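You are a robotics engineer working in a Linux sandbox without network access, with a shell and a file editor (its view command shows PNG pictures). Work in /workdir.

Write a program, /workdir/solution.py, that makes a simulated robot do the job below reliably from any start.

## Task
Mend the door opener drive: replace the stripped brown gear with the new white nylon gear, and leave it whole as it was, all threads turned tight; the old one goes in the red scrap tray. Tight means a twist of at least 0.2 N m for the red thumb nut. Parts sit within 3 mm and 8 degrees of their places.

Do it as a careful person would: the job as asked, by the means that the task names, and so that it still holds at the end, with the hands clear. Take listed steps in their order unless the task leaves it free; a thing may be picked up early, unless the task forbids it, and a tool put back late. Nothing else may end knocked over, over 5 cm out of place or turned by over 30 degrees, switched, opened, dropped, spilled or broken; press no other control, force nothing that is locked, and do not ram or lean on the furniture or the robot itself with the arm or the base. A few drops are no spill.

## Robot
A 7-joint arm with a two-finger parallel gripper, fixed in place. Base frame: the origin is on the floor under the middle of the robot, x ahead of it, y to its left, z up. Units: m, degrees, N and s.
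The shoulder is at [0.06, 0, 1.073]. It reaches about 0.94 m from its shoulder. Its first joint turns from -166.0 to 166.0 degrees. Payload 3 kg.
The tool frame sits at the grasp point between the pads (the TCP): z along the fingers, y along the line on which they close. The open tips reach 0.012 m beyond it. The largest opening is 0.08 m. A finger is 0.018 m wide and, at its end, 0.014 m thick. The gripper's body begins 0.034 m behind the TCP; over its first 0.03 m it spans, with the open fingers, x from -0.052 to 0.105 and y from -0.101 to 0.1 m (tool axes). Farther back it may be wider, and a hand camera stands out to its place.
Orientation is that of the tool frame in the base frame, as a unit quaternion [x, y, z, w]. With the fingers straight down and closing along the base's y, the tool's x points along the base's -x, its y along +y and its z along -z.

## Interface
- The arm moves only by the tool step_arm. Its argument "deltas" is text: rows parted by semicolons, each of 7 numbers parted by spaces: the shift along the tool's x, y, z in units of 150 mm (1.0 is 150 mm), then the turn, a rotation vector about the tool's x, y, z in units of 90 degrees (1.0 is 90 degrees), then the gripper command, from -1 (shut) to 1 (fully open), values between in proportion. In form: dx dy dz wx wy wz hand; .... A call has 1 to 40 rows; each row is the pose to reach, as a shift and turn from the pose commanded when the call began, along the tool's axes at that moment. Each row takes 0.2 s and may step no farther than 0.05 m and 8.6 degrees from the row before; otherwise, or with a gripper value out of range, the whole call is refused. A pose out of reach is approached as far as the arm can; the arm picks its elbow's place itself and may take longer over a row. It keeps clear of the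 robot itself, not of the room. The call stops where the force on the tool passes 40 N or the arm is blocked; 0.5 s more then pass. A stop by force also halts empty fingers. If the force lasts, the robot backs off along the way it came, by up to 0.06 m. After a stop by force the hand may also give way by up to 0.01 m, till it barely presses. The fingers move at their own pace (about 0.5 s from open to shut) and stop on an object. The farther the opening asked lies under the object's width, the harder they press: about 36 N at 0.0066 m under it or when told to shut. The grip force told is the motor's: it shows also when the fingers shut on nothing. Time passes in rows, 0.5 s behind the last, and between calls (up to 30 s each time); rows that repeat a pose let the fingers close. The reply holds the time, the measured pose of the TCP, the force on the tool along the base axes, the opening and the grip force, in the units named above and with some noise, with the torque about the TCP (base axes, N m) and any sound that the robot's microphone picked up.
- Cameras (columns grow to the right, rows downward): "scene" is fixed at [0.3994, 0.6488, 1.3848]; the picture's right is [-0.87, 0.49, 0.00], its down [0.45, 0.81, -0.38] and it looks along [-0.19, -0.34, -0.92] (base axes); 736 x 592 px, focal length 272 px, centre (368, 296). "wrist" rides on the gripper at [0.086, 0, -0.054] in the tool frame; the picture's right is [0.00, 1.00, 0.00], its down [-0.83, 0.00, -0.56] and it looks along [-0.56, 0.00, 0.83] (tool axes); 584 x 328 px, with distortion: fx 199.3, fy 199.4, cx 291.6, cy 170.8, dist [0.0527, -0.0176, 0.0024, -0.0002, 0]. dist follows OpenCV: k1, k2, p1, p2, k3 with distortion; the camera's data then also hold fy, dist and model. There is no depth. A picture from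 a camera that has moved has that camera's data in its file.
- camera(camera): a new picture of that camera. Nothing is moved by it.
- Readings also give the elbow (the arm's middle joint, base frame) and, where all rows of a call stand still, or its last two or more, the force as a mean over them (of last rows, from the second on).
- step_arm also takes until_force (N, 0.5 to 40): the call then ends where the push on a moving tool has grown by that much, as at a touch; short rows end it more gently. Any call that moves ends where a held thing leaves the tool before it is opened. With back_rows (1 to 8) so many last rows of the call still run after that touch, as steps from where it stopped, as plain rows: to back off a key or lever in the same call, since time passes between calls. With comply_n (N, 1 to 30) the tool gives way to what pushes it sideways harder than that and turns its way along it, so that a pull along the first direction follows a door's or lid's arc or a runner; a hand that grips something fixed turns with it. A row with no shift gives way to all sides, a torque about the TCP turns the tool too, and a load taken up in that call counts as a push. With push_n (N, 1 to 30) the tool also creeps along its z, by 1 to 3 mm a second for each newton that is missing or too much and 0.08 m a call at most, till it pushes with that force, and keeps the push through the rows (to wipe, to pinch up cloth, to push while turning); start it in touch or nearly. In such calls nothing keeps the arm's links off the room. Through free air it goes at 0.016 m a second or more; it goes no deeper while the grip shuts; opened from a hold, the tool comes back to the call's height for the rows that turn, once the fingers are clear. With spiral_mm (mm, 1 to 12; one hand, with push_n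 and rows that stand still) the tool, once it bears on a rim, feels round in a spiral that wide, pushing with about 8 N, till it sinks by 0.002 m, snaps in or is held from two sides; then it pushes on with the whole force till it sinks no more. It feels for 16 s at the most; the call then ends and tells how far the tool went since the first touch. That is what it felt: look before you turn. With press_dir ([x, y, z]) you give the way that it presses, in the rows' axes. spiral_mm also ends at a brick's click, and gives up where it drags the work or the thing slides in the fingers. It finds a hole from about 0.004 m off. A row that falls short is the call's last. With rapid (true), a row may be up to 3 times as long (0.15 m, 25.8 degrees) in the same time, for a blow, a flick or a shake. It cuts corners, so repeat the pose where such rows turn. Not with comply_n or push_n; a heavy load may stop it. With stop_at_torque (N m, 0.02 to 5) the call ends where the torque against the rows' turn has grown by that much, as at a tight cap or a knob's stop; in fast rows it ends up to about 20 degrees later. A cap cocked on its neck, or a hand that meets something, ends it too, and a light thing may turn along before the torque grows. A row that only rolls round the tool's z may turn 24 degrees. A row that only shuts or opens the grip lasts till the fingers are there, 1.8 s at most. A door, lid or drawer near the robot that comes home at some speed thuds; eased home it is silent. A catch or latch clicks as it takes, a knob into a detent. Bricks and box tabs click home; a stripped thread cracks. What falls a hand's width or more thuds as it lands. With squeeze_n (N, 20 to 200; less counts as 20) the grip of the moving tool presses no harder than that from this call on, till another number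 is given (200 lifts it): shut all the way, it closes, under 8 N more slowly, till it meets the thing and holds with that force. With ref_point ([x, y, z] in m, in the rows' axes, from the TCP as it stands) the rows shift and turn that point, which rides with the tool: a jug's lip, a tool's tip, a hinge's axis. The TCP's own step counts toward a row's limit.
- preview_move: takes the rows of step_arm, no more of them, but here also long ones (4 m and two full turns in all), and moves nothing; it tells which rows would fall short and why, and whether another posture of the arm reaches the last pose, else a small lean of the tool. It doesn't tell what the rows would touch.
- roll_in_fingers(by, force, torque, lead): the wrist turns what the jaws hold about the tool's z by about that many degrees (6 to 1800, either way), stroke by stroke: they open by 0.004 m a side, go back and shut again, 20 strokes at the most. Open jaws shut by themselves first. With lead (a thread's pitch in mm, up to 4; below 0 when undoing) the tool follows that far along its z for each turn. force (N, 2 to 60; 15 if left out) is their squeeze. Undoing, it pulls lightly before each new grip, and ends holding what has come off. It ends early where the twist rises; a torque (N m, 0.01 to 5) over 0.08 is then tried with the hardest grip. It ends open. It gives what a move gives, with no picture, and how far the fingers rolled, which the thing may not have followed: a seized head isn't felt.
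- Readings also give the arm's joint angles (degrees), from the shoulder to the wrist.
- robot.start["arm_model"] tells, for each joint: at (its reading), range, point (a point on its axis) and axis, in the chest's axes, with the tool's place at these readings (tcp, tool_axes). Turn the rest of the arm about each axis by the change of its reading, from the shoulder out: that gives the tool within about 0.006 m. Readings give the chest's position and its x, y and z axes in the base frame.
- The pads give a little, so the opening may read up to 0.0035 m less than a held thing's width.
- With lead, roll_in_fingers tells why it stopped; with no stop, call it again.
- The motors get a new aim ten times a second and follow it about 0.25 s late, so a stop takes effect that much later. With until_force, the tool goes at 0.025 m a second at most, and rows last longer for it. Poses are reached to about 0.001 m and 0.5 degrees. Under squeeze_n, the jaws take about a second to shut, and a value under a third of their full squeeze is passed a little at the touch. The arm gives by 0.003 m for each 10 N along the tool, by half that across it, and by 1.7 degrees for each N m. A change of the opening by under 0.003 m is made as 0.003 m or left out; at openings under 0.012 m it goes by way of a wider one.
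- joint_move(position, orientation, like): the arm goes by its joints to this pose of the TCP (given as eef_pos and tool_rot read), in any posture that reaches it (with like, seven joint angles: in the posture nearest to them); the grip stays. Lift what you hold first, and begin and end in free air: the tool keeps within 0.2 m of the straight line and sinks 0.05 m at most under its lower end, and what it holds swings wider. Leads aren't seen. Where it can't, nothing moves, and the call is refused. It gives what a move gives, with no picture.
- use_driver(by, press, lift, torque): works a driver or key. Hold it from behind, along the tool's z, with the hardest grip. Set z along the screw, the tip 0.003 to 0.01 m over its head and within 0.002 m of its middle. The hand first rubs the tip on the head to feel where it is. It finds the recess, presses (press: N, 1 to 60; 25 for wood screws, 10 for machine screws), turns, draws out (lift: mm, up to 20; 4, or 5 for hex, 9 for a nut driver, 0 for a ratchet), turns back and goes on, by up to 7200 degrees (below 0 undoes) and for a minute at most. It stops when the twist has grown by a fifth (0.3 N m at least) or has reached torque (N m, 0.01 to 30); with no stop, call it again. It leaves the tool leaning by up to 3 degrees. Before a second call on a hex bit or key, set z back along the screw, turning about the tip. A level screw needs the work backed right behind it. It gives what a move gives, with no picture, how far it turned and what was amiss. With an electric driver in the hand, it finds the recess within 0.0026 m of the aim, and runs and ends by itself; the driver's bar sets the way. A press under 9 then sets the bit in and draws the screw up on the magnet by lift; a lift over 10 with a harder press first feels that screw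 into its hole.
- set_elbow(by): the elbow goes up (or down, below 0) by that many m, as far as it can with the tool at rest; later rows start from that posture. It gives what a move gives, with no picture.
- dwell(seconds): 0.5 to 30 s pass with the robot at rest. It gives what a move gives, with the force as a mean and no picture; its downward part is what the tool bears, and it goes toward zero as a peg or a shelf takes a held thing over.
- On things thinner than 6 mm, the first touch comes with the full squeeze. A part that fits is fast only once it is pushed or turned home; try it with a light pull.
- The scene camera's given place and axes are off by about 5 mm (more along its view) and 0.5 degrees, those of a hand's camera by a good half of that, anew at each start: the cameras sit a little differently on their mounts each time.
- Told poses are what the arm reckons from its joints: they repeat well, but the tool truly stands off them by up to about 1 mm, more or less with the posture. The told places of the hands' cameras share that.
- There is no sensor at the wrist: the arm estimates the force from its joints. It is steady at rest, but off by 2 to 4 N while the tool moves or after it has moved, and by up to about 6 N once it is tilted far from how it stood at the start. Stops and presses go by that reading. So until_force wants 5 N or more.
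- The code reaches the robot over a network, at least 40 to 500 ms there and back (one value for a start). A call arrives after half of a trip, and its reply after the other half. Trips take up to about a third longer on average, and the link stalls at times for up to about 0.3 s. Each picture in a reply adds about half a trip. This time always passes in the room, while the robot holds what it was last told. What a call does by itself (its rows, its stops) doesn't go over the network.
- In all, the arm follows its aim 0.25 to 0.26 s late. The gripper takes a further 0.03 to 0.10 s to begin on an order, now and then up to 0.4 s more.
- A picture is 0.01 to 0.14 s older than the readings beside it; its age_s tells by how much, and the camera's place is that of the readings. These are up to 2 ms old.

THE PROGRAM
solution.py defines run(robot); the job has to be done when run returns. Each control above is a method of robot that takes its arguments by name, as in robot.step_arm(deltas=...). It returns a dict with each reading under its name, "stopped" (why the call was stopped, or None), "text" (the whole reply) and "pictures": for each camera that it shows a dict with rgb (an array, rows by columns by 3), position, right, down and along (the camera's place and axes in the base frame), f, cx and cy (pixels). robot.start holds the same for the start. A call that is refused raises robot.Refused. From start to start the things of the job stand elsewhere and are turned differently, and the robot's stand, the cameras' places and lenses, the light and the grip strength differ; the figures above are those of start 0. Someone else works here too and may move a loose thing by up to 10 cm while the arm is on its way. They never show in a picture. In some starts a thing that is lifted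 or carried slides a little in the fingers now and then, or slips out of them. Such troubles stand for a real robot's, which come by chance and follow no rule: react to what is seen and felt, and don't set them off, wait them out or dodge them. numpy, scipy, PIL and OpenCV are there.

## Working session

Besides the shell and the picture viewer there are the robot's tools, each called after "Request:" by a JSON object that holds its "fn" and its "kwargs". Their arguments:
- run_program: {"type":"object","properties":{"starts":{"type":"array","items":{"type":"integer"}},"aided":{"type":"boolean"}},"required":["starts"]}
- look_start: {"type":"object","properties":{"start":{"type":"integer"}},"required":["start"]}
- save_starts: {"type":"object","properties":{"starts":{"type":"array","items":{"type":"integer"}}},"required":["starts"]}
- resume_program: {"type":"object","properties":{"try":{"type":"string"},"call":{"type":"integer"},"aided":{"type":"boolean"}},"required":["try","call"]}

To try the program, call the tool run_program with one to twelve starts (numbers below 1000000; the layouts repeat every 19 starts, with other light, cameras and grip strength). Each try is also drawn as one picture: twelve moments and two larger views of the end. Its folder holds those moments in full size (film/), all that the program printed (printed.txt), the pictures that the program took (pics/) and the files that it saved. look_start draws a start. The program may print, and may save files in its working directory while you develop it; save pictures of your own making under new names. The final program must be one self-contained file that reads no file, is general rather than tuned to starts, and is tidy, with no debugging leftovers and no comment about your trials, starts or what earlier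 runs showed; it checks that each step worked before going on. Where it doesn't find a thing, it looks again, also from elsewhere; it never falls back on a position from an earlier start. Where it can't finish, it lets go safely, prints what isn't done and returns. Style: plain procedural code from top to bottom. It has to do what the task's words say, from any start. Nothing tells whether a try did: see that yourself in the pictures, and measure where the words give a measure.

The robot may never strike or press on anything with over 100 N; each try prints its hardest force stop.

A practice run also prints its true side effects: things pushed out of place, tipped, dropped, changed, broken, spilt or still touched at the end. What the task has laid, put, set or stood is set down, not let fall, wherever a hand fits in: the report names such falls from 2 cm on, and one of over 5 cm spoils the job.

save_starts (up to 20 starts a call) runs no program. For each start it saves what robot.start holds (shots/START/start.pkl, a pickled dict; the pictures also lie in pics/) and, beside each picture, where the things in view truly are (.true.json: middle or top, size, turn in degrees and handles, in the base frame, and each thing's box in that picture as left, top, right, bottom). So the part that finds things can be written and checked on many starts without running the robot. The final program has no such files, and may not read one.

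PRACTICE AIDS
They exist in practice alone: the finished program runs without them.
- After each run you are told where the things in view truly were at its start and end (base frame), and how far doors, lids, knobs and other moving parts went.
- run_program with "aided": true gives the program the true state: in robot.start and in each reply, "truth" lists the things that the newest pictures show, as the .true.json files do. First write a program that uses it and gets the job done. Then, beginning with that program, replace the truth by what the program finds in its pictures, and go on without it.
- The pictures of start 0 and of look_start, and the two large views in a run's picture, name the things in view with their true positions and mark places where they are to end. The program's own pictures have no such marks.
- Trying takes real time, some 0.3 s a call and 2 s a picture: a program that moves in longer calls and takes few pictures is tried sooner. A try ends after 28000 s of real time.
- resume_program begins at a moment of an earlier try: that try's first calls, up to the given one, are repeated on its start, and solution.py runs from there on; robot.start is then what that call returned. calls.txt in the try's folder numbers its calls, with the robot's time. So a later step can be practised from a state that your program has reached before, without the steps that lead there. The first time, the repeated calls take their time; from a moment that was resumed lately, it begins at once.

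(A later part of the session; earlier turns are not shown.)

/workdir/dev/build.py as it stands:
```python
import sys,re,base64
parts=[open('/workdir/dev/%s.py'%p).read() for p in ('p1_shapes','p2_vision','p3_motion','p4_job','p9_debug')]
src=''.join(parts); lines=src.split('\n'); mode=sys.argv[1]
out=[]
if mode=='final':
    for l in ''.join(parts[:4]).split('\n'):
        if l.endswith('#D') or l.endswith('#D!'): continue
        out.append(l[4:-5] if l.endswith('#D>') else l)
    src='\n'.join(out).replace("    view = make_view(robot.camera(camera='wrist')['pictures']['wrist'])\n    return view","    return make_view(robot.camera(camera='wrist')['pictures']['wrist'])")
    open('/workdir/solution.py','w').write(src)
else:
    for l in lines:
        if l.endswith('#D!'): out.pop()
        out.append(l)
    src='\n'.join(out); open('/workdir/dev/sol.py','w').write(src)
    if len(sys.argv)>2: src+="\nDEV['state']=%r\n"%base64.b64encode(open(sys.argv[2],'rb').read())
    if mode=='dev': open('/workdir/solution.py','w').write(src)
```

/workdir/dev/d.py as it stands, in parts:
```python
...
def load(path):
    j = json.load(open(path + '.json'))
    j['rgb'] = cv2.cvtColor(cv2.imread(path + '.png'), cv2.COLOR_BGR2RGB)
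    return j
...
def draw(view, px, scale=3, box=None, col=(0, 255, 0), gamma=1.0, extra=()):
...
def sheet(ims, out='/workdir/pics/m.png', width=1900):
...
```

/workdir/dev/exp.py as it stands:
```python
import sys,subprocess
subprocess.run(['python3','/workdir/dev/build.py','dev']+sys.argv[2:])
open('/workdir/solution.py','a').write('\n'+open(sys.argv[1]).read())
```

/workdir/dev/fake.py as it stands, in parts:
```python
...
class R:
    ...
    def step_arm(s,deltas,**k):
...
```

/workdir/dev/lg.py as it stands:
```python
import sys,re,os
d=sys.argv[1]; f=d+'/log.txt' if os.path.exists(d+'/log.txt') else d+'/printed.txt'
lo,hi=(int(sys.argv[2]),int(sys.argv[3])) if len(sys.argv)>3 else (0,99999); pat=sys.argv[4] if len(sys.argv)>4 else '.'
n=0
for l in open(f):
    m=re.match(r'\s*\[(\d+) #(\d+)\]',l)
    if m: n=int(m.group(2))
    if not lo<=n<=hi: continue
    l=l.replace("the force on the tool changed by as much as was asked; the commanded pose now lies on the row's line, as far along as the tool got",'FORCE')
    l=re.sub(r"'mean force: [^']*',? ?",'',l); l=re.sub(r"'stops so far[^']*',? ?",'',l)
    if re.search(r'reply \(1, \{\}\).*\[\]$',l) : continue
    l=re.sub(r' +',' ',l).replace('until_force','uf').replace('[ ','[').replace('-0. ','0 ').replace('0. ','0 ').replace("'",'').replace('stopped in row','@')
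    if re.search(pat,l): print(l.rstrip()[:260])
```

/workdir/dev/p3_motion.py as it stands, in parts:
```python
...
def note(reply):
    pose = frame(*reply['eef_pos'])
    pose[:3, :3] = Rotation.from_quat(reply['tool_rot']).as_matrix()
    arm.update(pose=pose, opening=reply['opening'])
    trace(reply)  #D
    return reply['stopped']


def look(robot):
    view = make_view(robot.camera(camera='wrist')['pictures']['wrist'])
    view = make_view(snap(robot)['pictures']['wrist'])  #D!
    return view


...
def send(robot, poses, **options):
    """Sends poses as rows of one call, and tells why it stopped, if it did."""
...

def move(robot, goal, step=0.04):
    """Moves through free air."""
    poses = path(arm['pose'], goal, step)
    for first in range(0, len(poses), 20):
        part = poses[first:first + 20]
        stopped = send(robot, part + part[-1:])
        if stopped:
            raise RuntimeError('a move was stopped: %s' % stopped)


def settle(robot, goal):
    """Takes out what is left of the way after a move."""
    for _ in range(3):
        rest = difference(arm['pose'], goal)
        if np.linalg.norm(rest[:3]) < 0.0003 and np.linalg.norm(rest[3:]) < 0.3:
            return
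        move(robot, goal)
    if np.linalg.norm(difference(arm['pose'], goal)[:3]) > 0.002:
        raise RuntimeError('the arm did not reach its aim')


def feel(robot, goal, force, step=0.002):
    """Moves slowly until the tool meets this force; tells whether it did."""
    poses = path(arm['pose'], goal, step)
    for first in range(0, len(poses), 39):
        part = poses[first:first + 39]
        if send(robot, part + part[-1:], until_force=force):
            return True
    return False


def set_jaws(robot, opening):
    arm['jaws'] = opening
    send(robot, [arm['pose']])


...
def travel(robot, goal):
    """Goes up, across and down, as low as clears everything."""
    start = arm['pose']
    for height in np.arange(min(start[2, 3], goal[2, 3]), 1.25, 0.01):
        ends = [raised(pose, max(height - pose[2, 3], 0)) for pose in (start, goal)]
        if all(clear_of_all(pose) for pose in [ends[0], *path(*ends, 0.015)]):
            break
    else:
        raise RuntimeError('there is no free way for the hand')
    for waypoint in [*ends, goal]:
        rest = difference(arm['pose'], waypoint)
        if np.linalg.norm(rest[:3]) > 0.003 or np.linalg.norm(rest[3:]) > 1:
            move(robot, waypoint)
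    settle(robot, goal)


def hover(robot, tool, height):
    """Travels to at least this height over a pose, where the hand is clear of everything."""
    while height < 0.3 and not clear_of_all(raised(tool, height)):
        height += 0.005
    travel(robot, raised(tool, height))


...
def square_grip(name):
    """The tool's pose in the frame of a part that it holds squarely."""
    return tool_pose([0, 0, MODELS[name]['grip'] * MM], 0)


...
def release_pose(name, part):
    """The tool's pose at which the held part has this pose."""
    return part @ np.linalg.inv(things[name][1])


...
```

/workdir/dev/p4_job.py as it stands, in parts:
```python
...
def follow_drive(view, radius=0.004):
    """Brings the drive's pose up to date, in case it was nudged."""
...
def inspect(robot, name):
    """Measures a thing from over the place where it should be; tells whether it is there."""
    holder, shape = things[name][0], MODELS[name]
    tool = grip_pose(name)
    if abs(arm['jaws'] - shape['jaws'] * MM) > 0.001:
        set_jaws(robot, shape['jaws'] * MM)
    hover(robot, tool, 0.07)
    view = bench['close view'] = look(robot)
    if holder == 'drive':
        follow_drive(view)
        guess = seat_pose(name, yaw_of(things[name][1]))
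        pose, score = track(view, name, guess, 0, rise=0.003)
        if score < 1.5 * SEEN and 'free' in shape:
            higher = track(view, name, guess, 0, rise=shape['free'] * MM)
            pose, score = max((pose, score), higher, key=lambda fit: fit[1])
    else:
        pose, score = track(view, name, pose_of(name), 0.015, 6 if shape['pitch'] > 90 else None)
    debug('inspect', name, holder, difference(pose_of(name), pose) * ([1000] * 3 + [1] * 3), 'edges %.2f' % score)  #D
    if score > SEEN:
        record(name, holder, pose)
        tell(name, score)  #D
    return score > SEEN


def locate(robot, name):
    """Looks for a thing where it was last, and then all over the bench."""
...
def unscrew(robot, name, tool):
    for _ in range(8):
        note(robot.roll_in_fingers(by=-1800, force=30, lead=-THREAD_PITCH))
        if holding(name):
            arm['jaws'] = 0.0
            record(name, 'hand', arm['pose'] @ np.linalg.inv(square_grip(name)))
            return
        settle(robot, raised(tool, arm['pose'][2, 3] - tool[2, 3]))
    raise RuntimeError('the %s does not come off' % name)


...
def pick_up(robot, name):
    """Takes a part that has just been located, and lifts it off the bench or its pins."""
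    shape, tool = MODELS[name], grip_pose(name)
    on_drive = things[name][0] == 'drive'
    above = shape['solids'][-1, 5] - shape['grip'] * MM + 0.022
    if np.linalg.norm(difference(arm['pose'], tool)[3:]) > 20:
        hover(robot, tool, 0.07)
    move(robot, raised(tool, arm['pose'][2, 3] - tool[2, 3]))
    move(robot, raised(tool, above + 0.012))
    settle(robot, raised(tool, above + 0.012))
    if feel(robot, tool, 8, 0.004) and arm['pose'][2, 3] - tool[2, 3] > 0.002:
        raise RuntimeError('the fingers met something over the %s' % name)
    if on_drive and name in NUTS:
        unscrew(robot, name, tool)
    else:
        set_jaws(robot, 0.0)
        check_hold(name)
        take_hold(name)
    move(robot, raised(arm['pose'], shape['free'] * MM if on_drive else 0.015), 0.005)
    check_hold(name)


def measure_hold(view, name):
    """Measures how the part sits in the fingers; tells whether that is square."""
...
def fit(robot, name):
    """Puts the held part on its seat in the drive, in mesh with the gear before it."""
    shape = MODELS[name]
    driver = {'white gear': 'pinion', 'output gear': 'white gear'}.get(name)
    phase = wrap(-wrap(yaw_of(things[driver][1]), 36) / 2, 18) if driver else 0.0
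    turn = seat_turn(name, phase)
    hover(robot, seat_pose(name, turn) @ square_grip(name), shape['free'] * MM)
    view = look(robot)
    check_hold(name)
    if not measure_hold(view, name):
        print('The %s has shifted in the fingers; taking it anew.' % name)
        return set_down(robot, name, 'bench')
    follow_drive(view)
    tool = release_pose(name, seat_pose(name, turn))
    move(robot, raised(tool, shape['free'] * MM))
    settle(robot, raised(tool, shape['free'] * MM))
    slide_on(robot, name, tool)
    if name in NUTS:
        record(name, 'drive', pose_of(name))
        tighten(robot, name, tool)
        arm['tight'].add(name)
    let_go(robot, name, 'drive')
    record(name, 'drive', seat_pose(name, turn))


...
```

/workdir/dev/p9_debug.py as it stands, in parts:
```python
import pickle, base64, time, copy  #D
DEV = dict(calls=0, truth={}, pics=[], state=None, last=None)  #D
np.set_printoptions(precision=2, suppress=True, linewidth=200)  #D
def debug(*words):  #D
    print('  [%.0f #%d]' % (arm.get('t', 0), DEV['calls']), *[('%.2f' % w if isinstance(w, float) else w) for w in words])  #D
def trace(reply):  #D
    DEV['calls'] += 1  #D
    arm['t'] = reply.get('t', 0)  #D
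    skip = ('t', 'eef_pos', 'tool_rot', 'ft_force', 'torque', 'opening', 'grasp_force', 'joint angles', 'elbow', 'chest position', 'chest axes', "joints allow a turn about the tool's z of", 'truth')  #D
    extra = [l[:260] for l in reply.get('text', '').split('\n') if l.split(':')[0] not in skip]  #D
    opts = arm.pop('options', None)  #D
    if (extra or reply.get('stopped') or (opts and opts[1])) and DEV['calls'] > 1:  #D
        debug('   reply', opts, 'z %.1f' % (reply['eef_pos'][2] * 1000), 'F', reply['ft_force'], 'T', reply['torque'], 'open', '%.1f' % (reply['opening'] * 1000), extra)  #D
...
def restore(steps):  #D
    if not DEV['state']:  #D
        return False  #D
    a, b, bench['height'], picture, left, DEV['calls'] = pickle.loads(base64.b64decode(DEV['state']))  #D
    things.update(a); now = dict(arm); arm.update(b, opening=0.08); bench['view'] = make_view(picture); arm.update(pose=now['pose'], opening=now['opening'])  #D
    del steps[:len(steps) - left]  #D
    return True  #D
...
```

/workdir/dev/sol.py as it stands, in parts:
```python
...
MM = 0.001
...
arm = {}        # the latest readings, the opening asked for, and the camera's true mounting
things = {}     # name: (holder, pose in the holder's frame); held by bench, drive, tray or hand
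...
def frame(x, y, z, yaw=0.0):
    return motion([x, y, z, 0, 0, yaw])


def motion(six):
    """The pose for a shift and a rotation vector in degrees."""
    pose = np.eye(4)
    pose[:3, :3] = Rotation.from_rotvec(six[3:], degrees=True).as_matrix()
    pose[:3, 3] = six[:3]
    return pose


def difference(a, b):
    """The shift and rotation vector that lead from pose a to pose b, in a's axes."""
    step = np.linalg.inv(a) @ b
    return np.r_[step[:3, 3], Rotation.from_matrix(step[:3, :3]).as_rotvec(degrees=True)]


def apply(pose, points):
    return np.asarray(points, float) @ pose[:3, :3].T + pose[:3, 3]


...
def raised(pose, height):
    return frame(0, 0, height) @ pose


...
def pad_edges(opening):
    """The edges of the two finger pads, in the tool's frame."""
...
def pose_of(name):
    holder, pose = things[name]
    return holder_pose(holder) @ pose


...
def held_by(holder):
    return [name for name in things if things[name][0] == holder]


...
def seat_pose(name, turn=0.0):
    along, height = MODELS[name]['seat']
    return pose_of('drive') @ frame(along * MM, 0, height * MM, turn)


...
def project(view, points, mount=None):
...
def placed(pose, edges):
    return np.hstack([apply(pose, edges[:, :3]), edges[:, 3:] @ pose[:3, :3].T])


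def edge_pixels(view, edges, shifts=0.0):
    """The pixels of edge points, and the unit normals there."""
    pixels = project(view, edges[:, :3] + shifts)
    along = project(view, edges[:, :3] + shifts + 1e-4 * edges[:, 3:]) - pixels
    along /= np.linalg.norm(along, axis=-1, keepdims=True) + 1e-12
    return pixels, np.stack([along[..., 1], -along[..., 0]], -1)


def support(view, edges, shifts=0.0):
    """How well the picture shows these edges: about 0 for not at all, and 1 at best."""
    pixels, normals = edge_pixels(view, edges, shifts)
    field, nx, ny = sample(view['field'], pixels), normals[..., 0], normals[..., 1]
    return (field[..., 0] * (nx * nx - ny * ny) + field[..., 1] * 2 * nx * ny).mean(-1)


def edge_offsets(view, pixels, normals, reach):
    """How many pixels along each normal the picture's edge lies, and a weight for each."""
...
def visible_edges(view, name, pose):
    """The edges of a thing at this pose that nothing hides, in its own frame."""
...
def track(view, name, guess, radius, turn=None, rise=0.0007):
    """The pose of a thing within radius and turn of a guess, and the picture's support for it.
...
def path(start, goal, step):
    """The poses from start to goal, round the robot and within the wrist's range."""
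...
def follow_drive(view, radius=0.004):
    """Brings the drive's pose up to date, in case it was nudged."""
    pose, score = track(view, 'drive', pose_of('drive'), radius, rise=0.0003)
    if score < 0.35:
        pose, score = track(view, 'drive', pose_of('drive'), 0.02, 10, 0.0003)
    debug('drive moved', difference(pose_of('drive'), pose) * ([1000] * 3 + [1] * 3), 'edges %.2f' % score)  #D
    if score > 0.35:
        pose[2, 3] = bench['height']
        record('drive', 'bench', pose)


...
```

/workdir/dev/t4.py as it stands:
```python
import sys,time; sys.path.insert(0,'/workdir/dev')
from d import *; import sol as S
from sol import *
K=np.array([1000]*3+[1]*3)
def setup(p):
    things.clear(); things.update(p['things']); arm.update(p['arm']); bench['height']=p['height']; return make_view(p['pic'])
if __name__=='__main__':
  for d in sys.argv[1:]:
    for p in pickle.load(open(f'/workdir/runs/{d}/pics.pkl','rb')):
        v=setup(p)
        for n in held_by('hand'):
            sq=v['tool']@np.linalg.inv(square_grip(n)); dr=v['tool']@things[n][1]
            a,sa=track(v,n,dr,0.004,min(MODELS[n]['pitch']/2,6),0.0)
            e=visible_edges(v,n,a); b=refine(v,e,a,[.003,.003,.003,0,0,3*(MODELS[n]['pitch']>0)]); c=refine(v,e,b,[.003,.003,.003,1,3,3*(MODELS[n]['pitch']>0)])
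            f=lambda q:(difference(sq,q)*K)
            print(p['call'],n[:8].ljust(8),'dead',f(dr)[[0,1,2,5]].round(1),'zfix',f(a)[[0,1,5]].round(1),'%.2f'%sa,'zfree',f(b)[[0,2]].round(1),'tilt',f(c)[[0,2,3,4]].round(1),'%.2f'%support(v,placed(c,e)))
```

```bash
cd /workdir; python3 dev/lg.py runs/013_start1 0 450 'drive moved' | cut -c1-70 | sed 's/drive moved//' | paste - - ; cat > /tmp/t.py <<'E'
import sys; sys.path.insert(0,'/workdir/dev')
from t4 import *
ims=[]
for d,calls in (('013_start1',(14,354,299)),('013_start2',(11,323,288))):
    P=pickle.load(open(f'/workdir/runs/{d}/pics.pkl','rb'))
    for p in P:
        if p['call'] in calls:
            v=setup(p); arm['mount']=P[-1]['arm']['mount']
            pads=placed(v['tool'],pad_edges(arm['opening'])); px=project(v,pads[:,:3]); ex=[]
            for n in held_by('hand'):
                dr=v['tool']@things[n][1]; ex.append((project(v,apply(dr,visible_edges(v,n,dr)[:,:3])),(0,0,255)))
            w=130 if not ex else 75
            ims.append(draw(v,px,4,(292-w,170,292+w,290),gamma=0.6,extra=ex)); print(p['call'],arm['opening'],support(v,pads))
sheet(ims,width=2300)
E
python3 /tmp/t.py
```

```text
 [8 #9]  [0.66 1.2 -0.1 0 0 -0.1 ] edges 0.65	 [38 #32]  [-0.3 0 0.21 0 0 0.03] edges 0.75
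 [77 #61]  [0.4 -0.1 0.01 0 0 0.03] edges 0.76	 [289 #94]  [-0.17 0.2 0.52 0 0 0.09] edges 0.76
 [507 #133]  [0.12 0.24 0.44 0 0 -0.09] edges 0.76	 [546 #162]  [0.14 0.27 0.37 0 0 -0.07] edges 0.67
 [586 #188]  [-0.14 -0.05 0.3 0 0 -0.03] edges 0.73	 [634 #223]  [0.14 -0.28 0.36 0 0 -0.01] edges 0.74
 [674 #250]  [0.1 -0.06 0.3 0 0 0.2 ] edges 0.68	 [778 #324]  [-0.08 0.26 0.37 0 0 -0.04] edges 0.72
 [794 #334]  [0.04 0.04 0.3 0 0 -0.08] edges 0.71	 [901 #407]  [0.06 0.18 0.35 0 0 0.13] edges 0.70
 [916 #419]  [-0.2 -0.02 0.34 0 0 -0.12] edges 0.72	 [940 #436]  [0.4 0.1 0.21 0 0 0.01] edges 0.72
 [960 #450]  [0.21 -0.05 0.33 0 0 -0.04] edges 0.66	
14 0.0799 0.9223782104549806
299 0.0276 0.8344058368870981
354 0.0168 0.8639150112103392
11 0.0799 0.9331798216434317
288 0.0275 0.8810939112425726
323 0.0169 0.9030594012957541
```

View /workdir/pics/m.png

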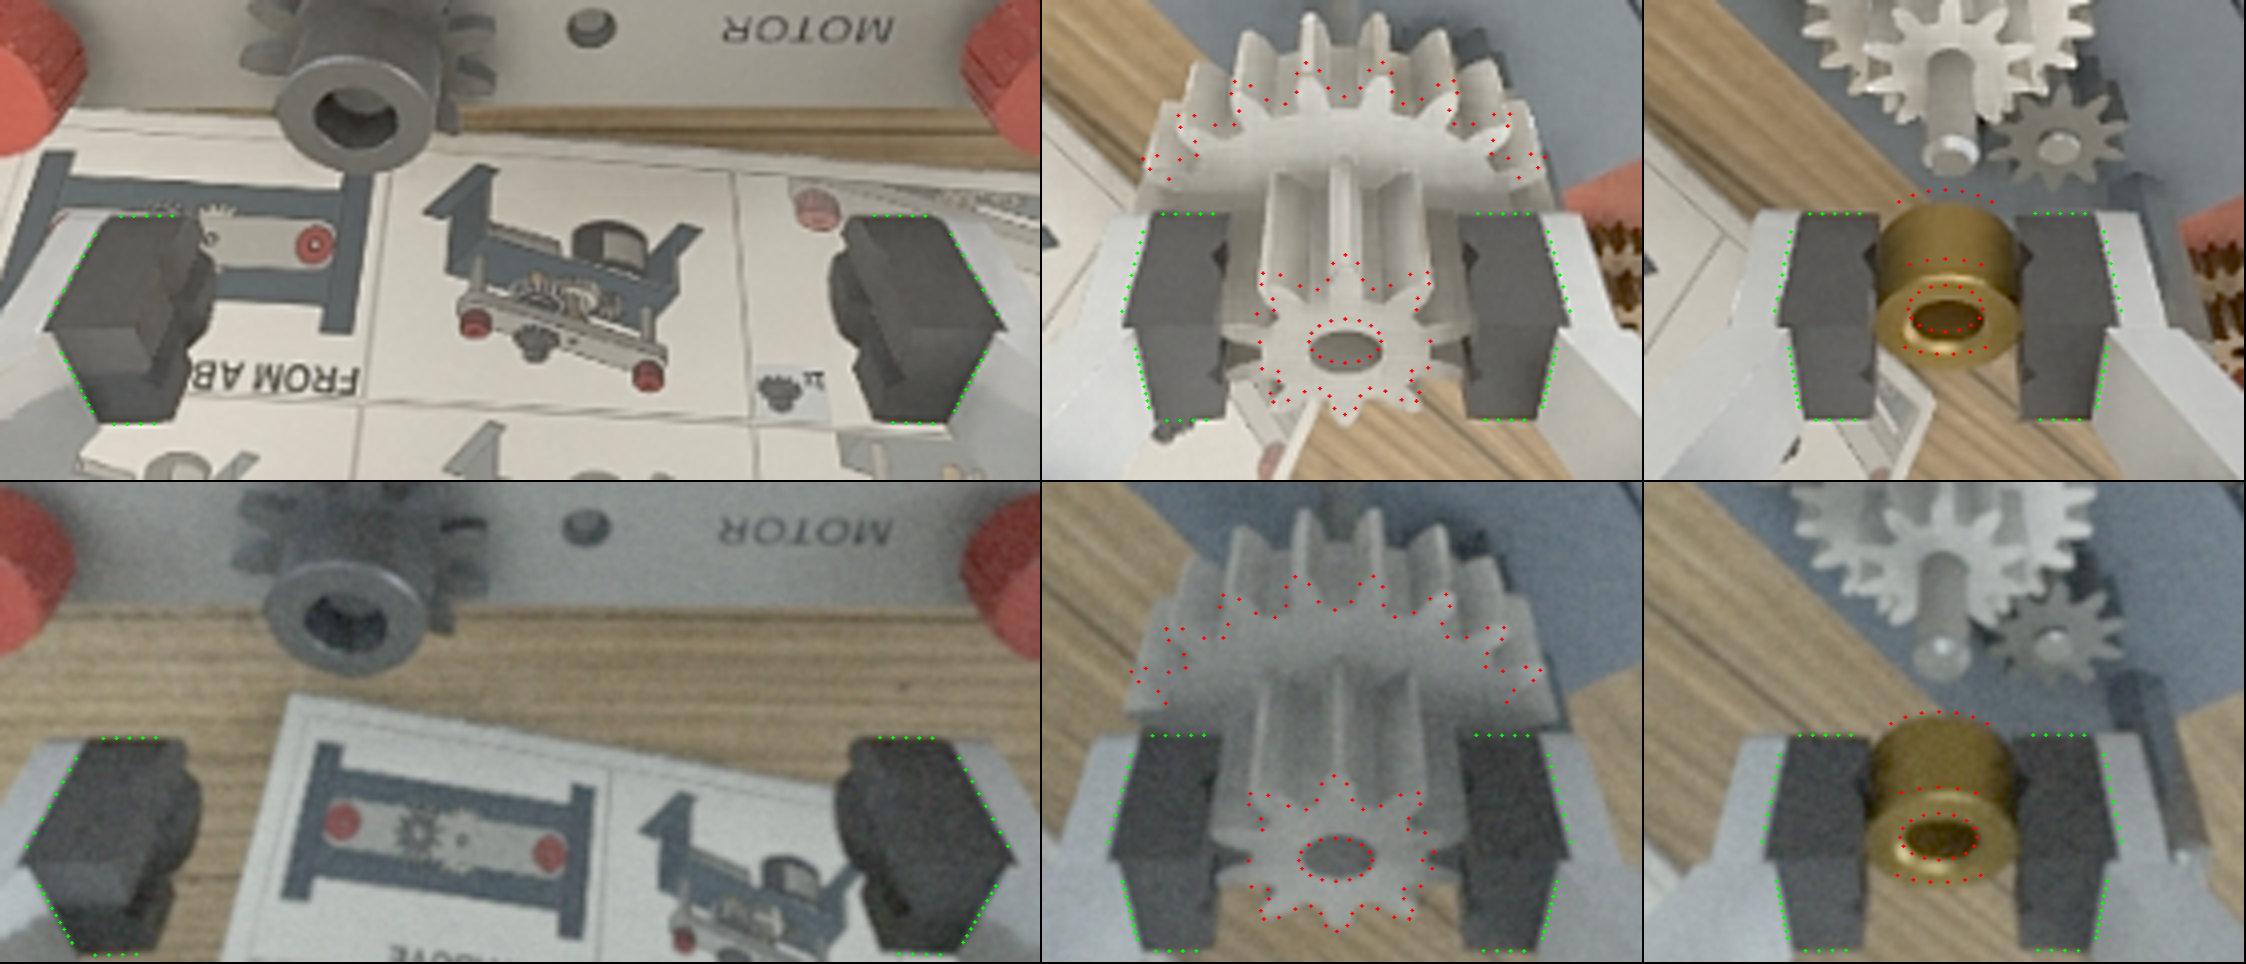

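```bash
cd /workdir; cat > dev/t5.py <<'E'
import sys; sys.path.insert(0,'/workdir/dev')
from t4 import *
for d in sys.argv[1:]:
    P=pickle.load(open(f'/workdir/runs/{d}/pics.pkl','rb')); m0=P[-1]['arm']['mount']; V=[]
    for p in P[2:]:
        if 'drive' not in p['things'] or p['call']>455: continue
        v=setup(p); arm['mount']=m0; D=pose_of('drive')
        if not V: D0=None
        e=visible_edges(v,'drive',D)
        if len(e)<40: continue
        D1,s=track(v,'drive',D,0.004)
        if s<0.55: continue
        V.append((v,e,pad_edges(p['arm']['opening']) if not held_by('hand') else pad_edges(0.08)[:0],p['call'],D1))
    D0=V[3][4]
    for free in ((0,0,0,0),(1,0,0,0),(1,1,1,0),(1,1,1,1)):
        sp=np.r_[[.003]*3,.1,.1,3,[.003]*3,[.35]*3,np.array([.01,2,2,.01])*free]+1e-9; x=np.zeros(16)
        def pix(x,v,e,pad):
            w=dict(v,f=v['f']*(1+x[12]),fy=v['fy']*(1+x[12]),cx=v['cx']+x[13],cy=v['cy']+x[14],dist=np.array(v['dist'])+[x[15],0,0,0,0])
            E=np.vstack([placed(D0@motion(x[:6]),e),placed(v['tool'],pad)]); arm['mount']=m0@motion(x[6:12]); return edge_pixels(w,E)
        for reach in (3,2,2,1.5,1.5):
            J=[];R=[]
            for v,e,pad,c,_ in V:
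                px,n=pix(x,v,e,pad); o,w=edge_offsets(v,px,n,reach)
                J.append(np.array([1e3*((pix(t,v,e,pad)[0]-px)*n).sum(1)*w for t in x+1e-3*np.diag(sp)])); R.append(o*w)
            J=np.hstack(J);R=np.hstack(R); x+=sp*np.linalg.solve(J@J.T+np.eye(16),J@R-x/sp)
        print(d,len(V),free,'rms %.3f'%R.std(),'z %.2f'%((D0@motion(x[:6]))[2,3]*1e3),'tilt',x[3:5],'mount',difference(np.eye(4),m0@motion(x[6:12]))*K,'lens',x[12:]*[100,1,1,100])
E
python3 dev/t5.py 013_start1 013_start2 | tr -s ' '
```

```text
013_start1 33 (0, 0, 0, 0) rms 0.229 z 739.65 tilt [0.35 0.08] mount [-0.24 3.82 0.74 -0.12 0.15 0.01] lens [ 0. -0. 0. 0.]
013_start1 33 (1, 0, 0, 0) rms 0.230 z 739.35 tilt [0.35 0.04] mount [-0.24 3.89 0.06 -0.06 0.14 0.01] lens [ 0.66 -0. 0. 0. ]
013_start1 33 (1, 1, 1, 0) rms 0.231 z 739.67 tilt [0.33 0.06] mount [-0.32 3.72 -0.16 0.19 0.05 -0. ] lens [ 0.73 -0.49 -1.28 0. ]
013_start1 33 (1, 1, 1, 1) rms 0.230 z 739.58 tilt [0.32 0.05] mount [-0.31 3.77 -0.14 0.16 0.05 0. ] lens [ 0.68 -0.48 -1.09 0.12]
013_start2 30 (0, 0, 0, 0) rms 0.230 z 739.60 tilt [-0.02 -0.07] mount [ 0.85 -0.12 3.19 -0.04 -0.03 0.14] lens [ 0. -0. -0. 0.]
013_start2 30 (1, 0, 0, 0) rms 0.231 z 739.36 tilt [-0.01 -0.12] mount [ 0.9 -0.06 2.78 -0. -0.06 0.14] lens [ 0.42 -0. -0. 0. ]
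013_start2 30 (1, 1, 1, 0) rms 0.230 z 739.66 tilt [-0. -0.09] mount [ 0.82 -0.24 2.72 0.15 -0.13 0.13] lens [ 0.35 -0.44 -0.92 0. ]
013_start2 30 (1, 1, 1, 1) rms 0.230 z 739.62 tilt [-0.01 -0.08] mount [ 0.81 -0.23 2.73 0.15 -0.12 0.13] lens [ 0.28 -0.44 -0.9 0.12]
```

```bash
cd /workdir; python3 - <<'E'
s=open('dev/p3_motion.py').read()
a=s.index('def settle('); b=s.index('def feel(')
s=s[:a]+s[b:]
s=s.replace("""            raise RuntimeError('a move was stopped: %s' % stopped)
""","""            raise RuntimeError('a move was stopped: %s' % stopped)
    if np.linalg.norm((arm['pose'] - goal)[:3, 3]) > 0.005:
        raise RuntimeError('the arm did not reach its aim')
""")
s=s.replace("""            move(robot, waypoint)
    settle(robot, goal)
""","""            move(robot, waypoint)
""")
s=s.replace("""def look(robot):
""","""def look(robot):
""")
s=s.replace("""def set_jaws(robot, opening):
    arm['jaws'] = opening
    send(robot, [arm['pose']])""","""def set_jaws(robot, opening):
    if abs(opening - arm['jaws']) > 0.001:
        arm['jaws'] = opening
        send(robot, [arm['pose']])""")
open('dev/p3_motion.py','w').write(s)

s=open('dev/p4_job.py').read()
s=s.replace("""    if abs(arm['jaws'] - shape['jaws'] * MM) > 0.001:
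        set_jaws(robot, shape['jaws'] * MM)
""","""    set_jaws(robot, shape['jaws'] * MM)
""")
s=s.replace("        settle(robot, raised(tool, arm['pose'][2, 3] - tool[2, 3]))","        move(robot, raised(tool, arm['pose'][2, 3] - tool[2, 3]))")
s=s.replace("""    if np.linalg.norm(difference(arm['pose'], tool)[3:]) > 20:
        hover(robot, tool, 0.07)
    move(robot, raised(tool, arm['pose'][2, 3] - tool[2, 3]))
    move(robot, raised(tool, above + 0.012))
    settle(robot, raised(tool, above + 0.012))
""","""    hover(robot, tool, 0.07)
    move(robot, raised(tool, above + 0.012), 0.015)
""")
s=s.replace("""    move(robot, raised(tool, shape['free'] * MM))
    settle(robot, raised(tool, shape['free'] * MM))
""","""    move(robot, raised(tool, shape['free'] * MM), 0.005)
""")
open('dev/p4_job.py','w').write(s)

s=open('dev/p9_debug.py').read()
s=s.replace("""for w in words])  #D""","""for w in words], file=LOG, flush=True)  #D""")
s=s.replace("np.set_printoptions(","import sys as _sys, os as _os, builtins as _b  #D\nLOG = _sys.stdout if __name__ == 'sol' else open('log.txt', 'w')  #D\ndef print(*a, **k):  #D\n    _b.print(*a, **k)  #D\n    if 'file' not in k and LOG is not _sys.stdout: _b.print(*a, file=LOG, flush=True)  #D\nnp.set_printoptions(")
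s=s.replace("if l.split(':')[0] not in skip]","if l.split(':')[0] not in skip + ('stops so far', 'mean force')]")
s=s.replace("(opts and opts[1]))","(opts and (opts[1] or opts[0] == 1)))")
s=s.replace("DEV = dict(calls=0,","DEV = dict(calls=-1,").replace("DEV['calls'] > 1:","DEV['calls'] > 0:")
open('dev/p9_debug.py','w').write(s)
E
cat > /tmp/e2.py <<'E'
def run(robot):
    things.clear(); arm.update(mount=np.eye(4), jaws=0.08, tight=set()); note(robot.start); restore([0]*14)
    name='bridge'; locate(robot,name); pick_up(robot,name)
    hover(robot, seat_pose(name) @ frame(0,-0.05,0) @ square_grip(name), 0.035)
    view=look(robot); follow_drive(view)
    dead=things[name][1]; measure_hold(view,name)
    rel=np.linalg.inv(square_grip(name)); d=difference(rel,dead); m=difference(rel,things[name][1])
    things[name]=('hand',rel@frame(d[0],m[1],d[2],m[5]))
    for off in ((0,0,0,0),(0.001,0,0,0),(0,0.001,0,0),(0,0,0,0.5)):
        tool=release_pose(name,seat_pose(name)@frame(*off)); hover(robot,tool,0.04); move(robot,raised(tool,0.03),0.003)
        print('OFFSET',off); F0=None
        for h in range(28,-2,-3):
            dz=-0.002 if h==28 else -0.003
            r=robot.step_arm(deltas='0 0 %f 0 0 0 -1; '%(-dz/0.3)+'; '.join(['0 0 %f 0 0 0 -1'%(-dz/0.15)]*3)); note(r)
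            Rm=pose_of('drive')[:3,:3].T; F=Rm@r['ft_force']; T=Rm@r['torque']
            if F0 is None: F0,T0=F,T
            e=difference(seat_pose(name),pose_of(name))
            print(h,(e[:3]*1000).round(1),e[3:].round(1),'F',(F-F0).round(0),'T',(T-T0).round(1))
            if F[2]-F0[2]>22: break
        move(robot,raised(arm['pose'],0.04),0.005)
        hover(robot, seat_pose(name) @ frame(0,-0.05,0) @ square_grip(name), 0.035); follow_drive(look(robot))
E
python3 dev/exp.py /tmp/e2.py runs/013_start1/state4.pkl
```

```text
(no output)
```

Request:
{"fn": "resume_program", "kwargs": {"try": "013_start1", "call": 449}}

```text
start 1: the program crashed; ended at 997 s after 25 calls; force stops 1, the hardest at 40 N; side effects: opener bridge is still touched; picture: runs/015_start1/film.png
truly, at the start (base frame, m): white nylon gear middle [0.787, 0.256, 0.754], turned -5.0 degrees; output gear middle [0.599, 0.374, 0.854], turned -44.0 degrees; gear bridge middle [0.58, 0.392, 0.858], turned -44.0 degrees; red thumb nut middle [0.515, 0.453, 0.873], turned -44.0 degrees; red thumb nut middle [0.644, 0.33, 0.873], turned -44.0 degrees; drive sprocket middle [0.599, 0.374, 0.879], turned -44.0 degrees; stripped brown gear middle [0.571, 0.4, 0.826], turned -44.0 degrees; scrap tray top [0.444, 0.55, 0.744], turned -45.0 degrees
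truly, at the end (base frame, m): white nylon gear middle [0.571, 0.4, 0.826], turned 0.0 degrees; gear bridge middle [0.58, 0.394, 0.899], turned -43.0 degrees; thrust collar middle [0.571, 0.4, 0.846], turned -33.0 degrees; red thumb nut middle [0.428, 0.376, 0.749], turned -140.0 degrees; drive sprocket middle [0.52, 0.287, 0.749], turned -35.0 degrees; stripped brown gear middle [0.431, 0.564, 0.758], turned -54.0 degrees; scrap tray top [0.444, 0.55, 0.744], turned -45.0 degrees; motor pinion middle [0.544, 0.426, 0.819], turned to -18.2 degrees (shut 0.0, open 360.0); door opener drive middle [0.58, 0.392, 0.809], turned -44.0 degrees; leaflet middle [0.736, 0.568, 0.873], turned -49.0 degrees; red scrap tray middle [0.444, 0.55, 0.755], turned -45.0 degrees
truly, parts that move: motor pinion turns from 0 (shut) to 360 (open) degrees: 0 at the start, -18.2 to 0 on the way, -18.2 at the end
OFFSET (0, 0, 0, 0)
28 [-0.6  0.4 28.2] [0.3 0.1 0. ] F [0. 0. 0.] T [0. 0. 0.]
25 [-0.2  0.2 25.6] [ 0.3  0.1 -0.1] F [-1.  1. -0.] T [-0.1 -0.1 -0. ]
22 [ 0.3  0.2 24.8] [ 0.3 -0.1 -0.1] F [-0. -1.  4.] T [-0.1 -0.3 -0.1]
19 [ 0.5  0.1 23.6] [ 0.3 -0.4 -0.2] F [ 1. -4.  9.] T [-0.2 -0.3  0. ]
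16 [ 0.4 -0.1 20.8] [ 0.5 -0.  -0.2] F [ 1. -5.  9.] T [-0.1  0.   0. ]
13 [ 0.4  0.  19.7] [ 0.7  0.2 -0.2] F [ 1. -6. 13.] T [-0.1  0.  -0. ]
10 [ 0.4  0.  16.2] [ 0.6  0.1 -0.2] F [ 1. -6. 13.] T [-0.1 -0.1 -0. ]
7 [ 0.4  0.  13.2] [ 0.7  0.3 -0.2] F [ 0. -7. 15.] T [ 0.1 -0.1 -0. ]
4 [0.5 0.2 9.7] [ 0.5  0.1 -0.2] F [ 2. -5. 12.] T [-0.1  0.1 -0. ]
1 [0.6 0.  8. ] [ 0.7 -0.1 -0.2] F [ 2. -6. 14.] T [-0.1 -0.  -0.1]
Traceback (most recent call last):
  File "solution.py", line 1138, in run
    move(robot,raised(arm['pose'],0.04),0.005)
    ~~~~^^^^^^^^^^^^^^^^^^^^^^^^^^^^^^^^^^^^^^
  File "solution.py", line 586, in move
    raise RuntimeError('the arm did not reach its aim')
RuntimeError: the arm did not reach its aim
```

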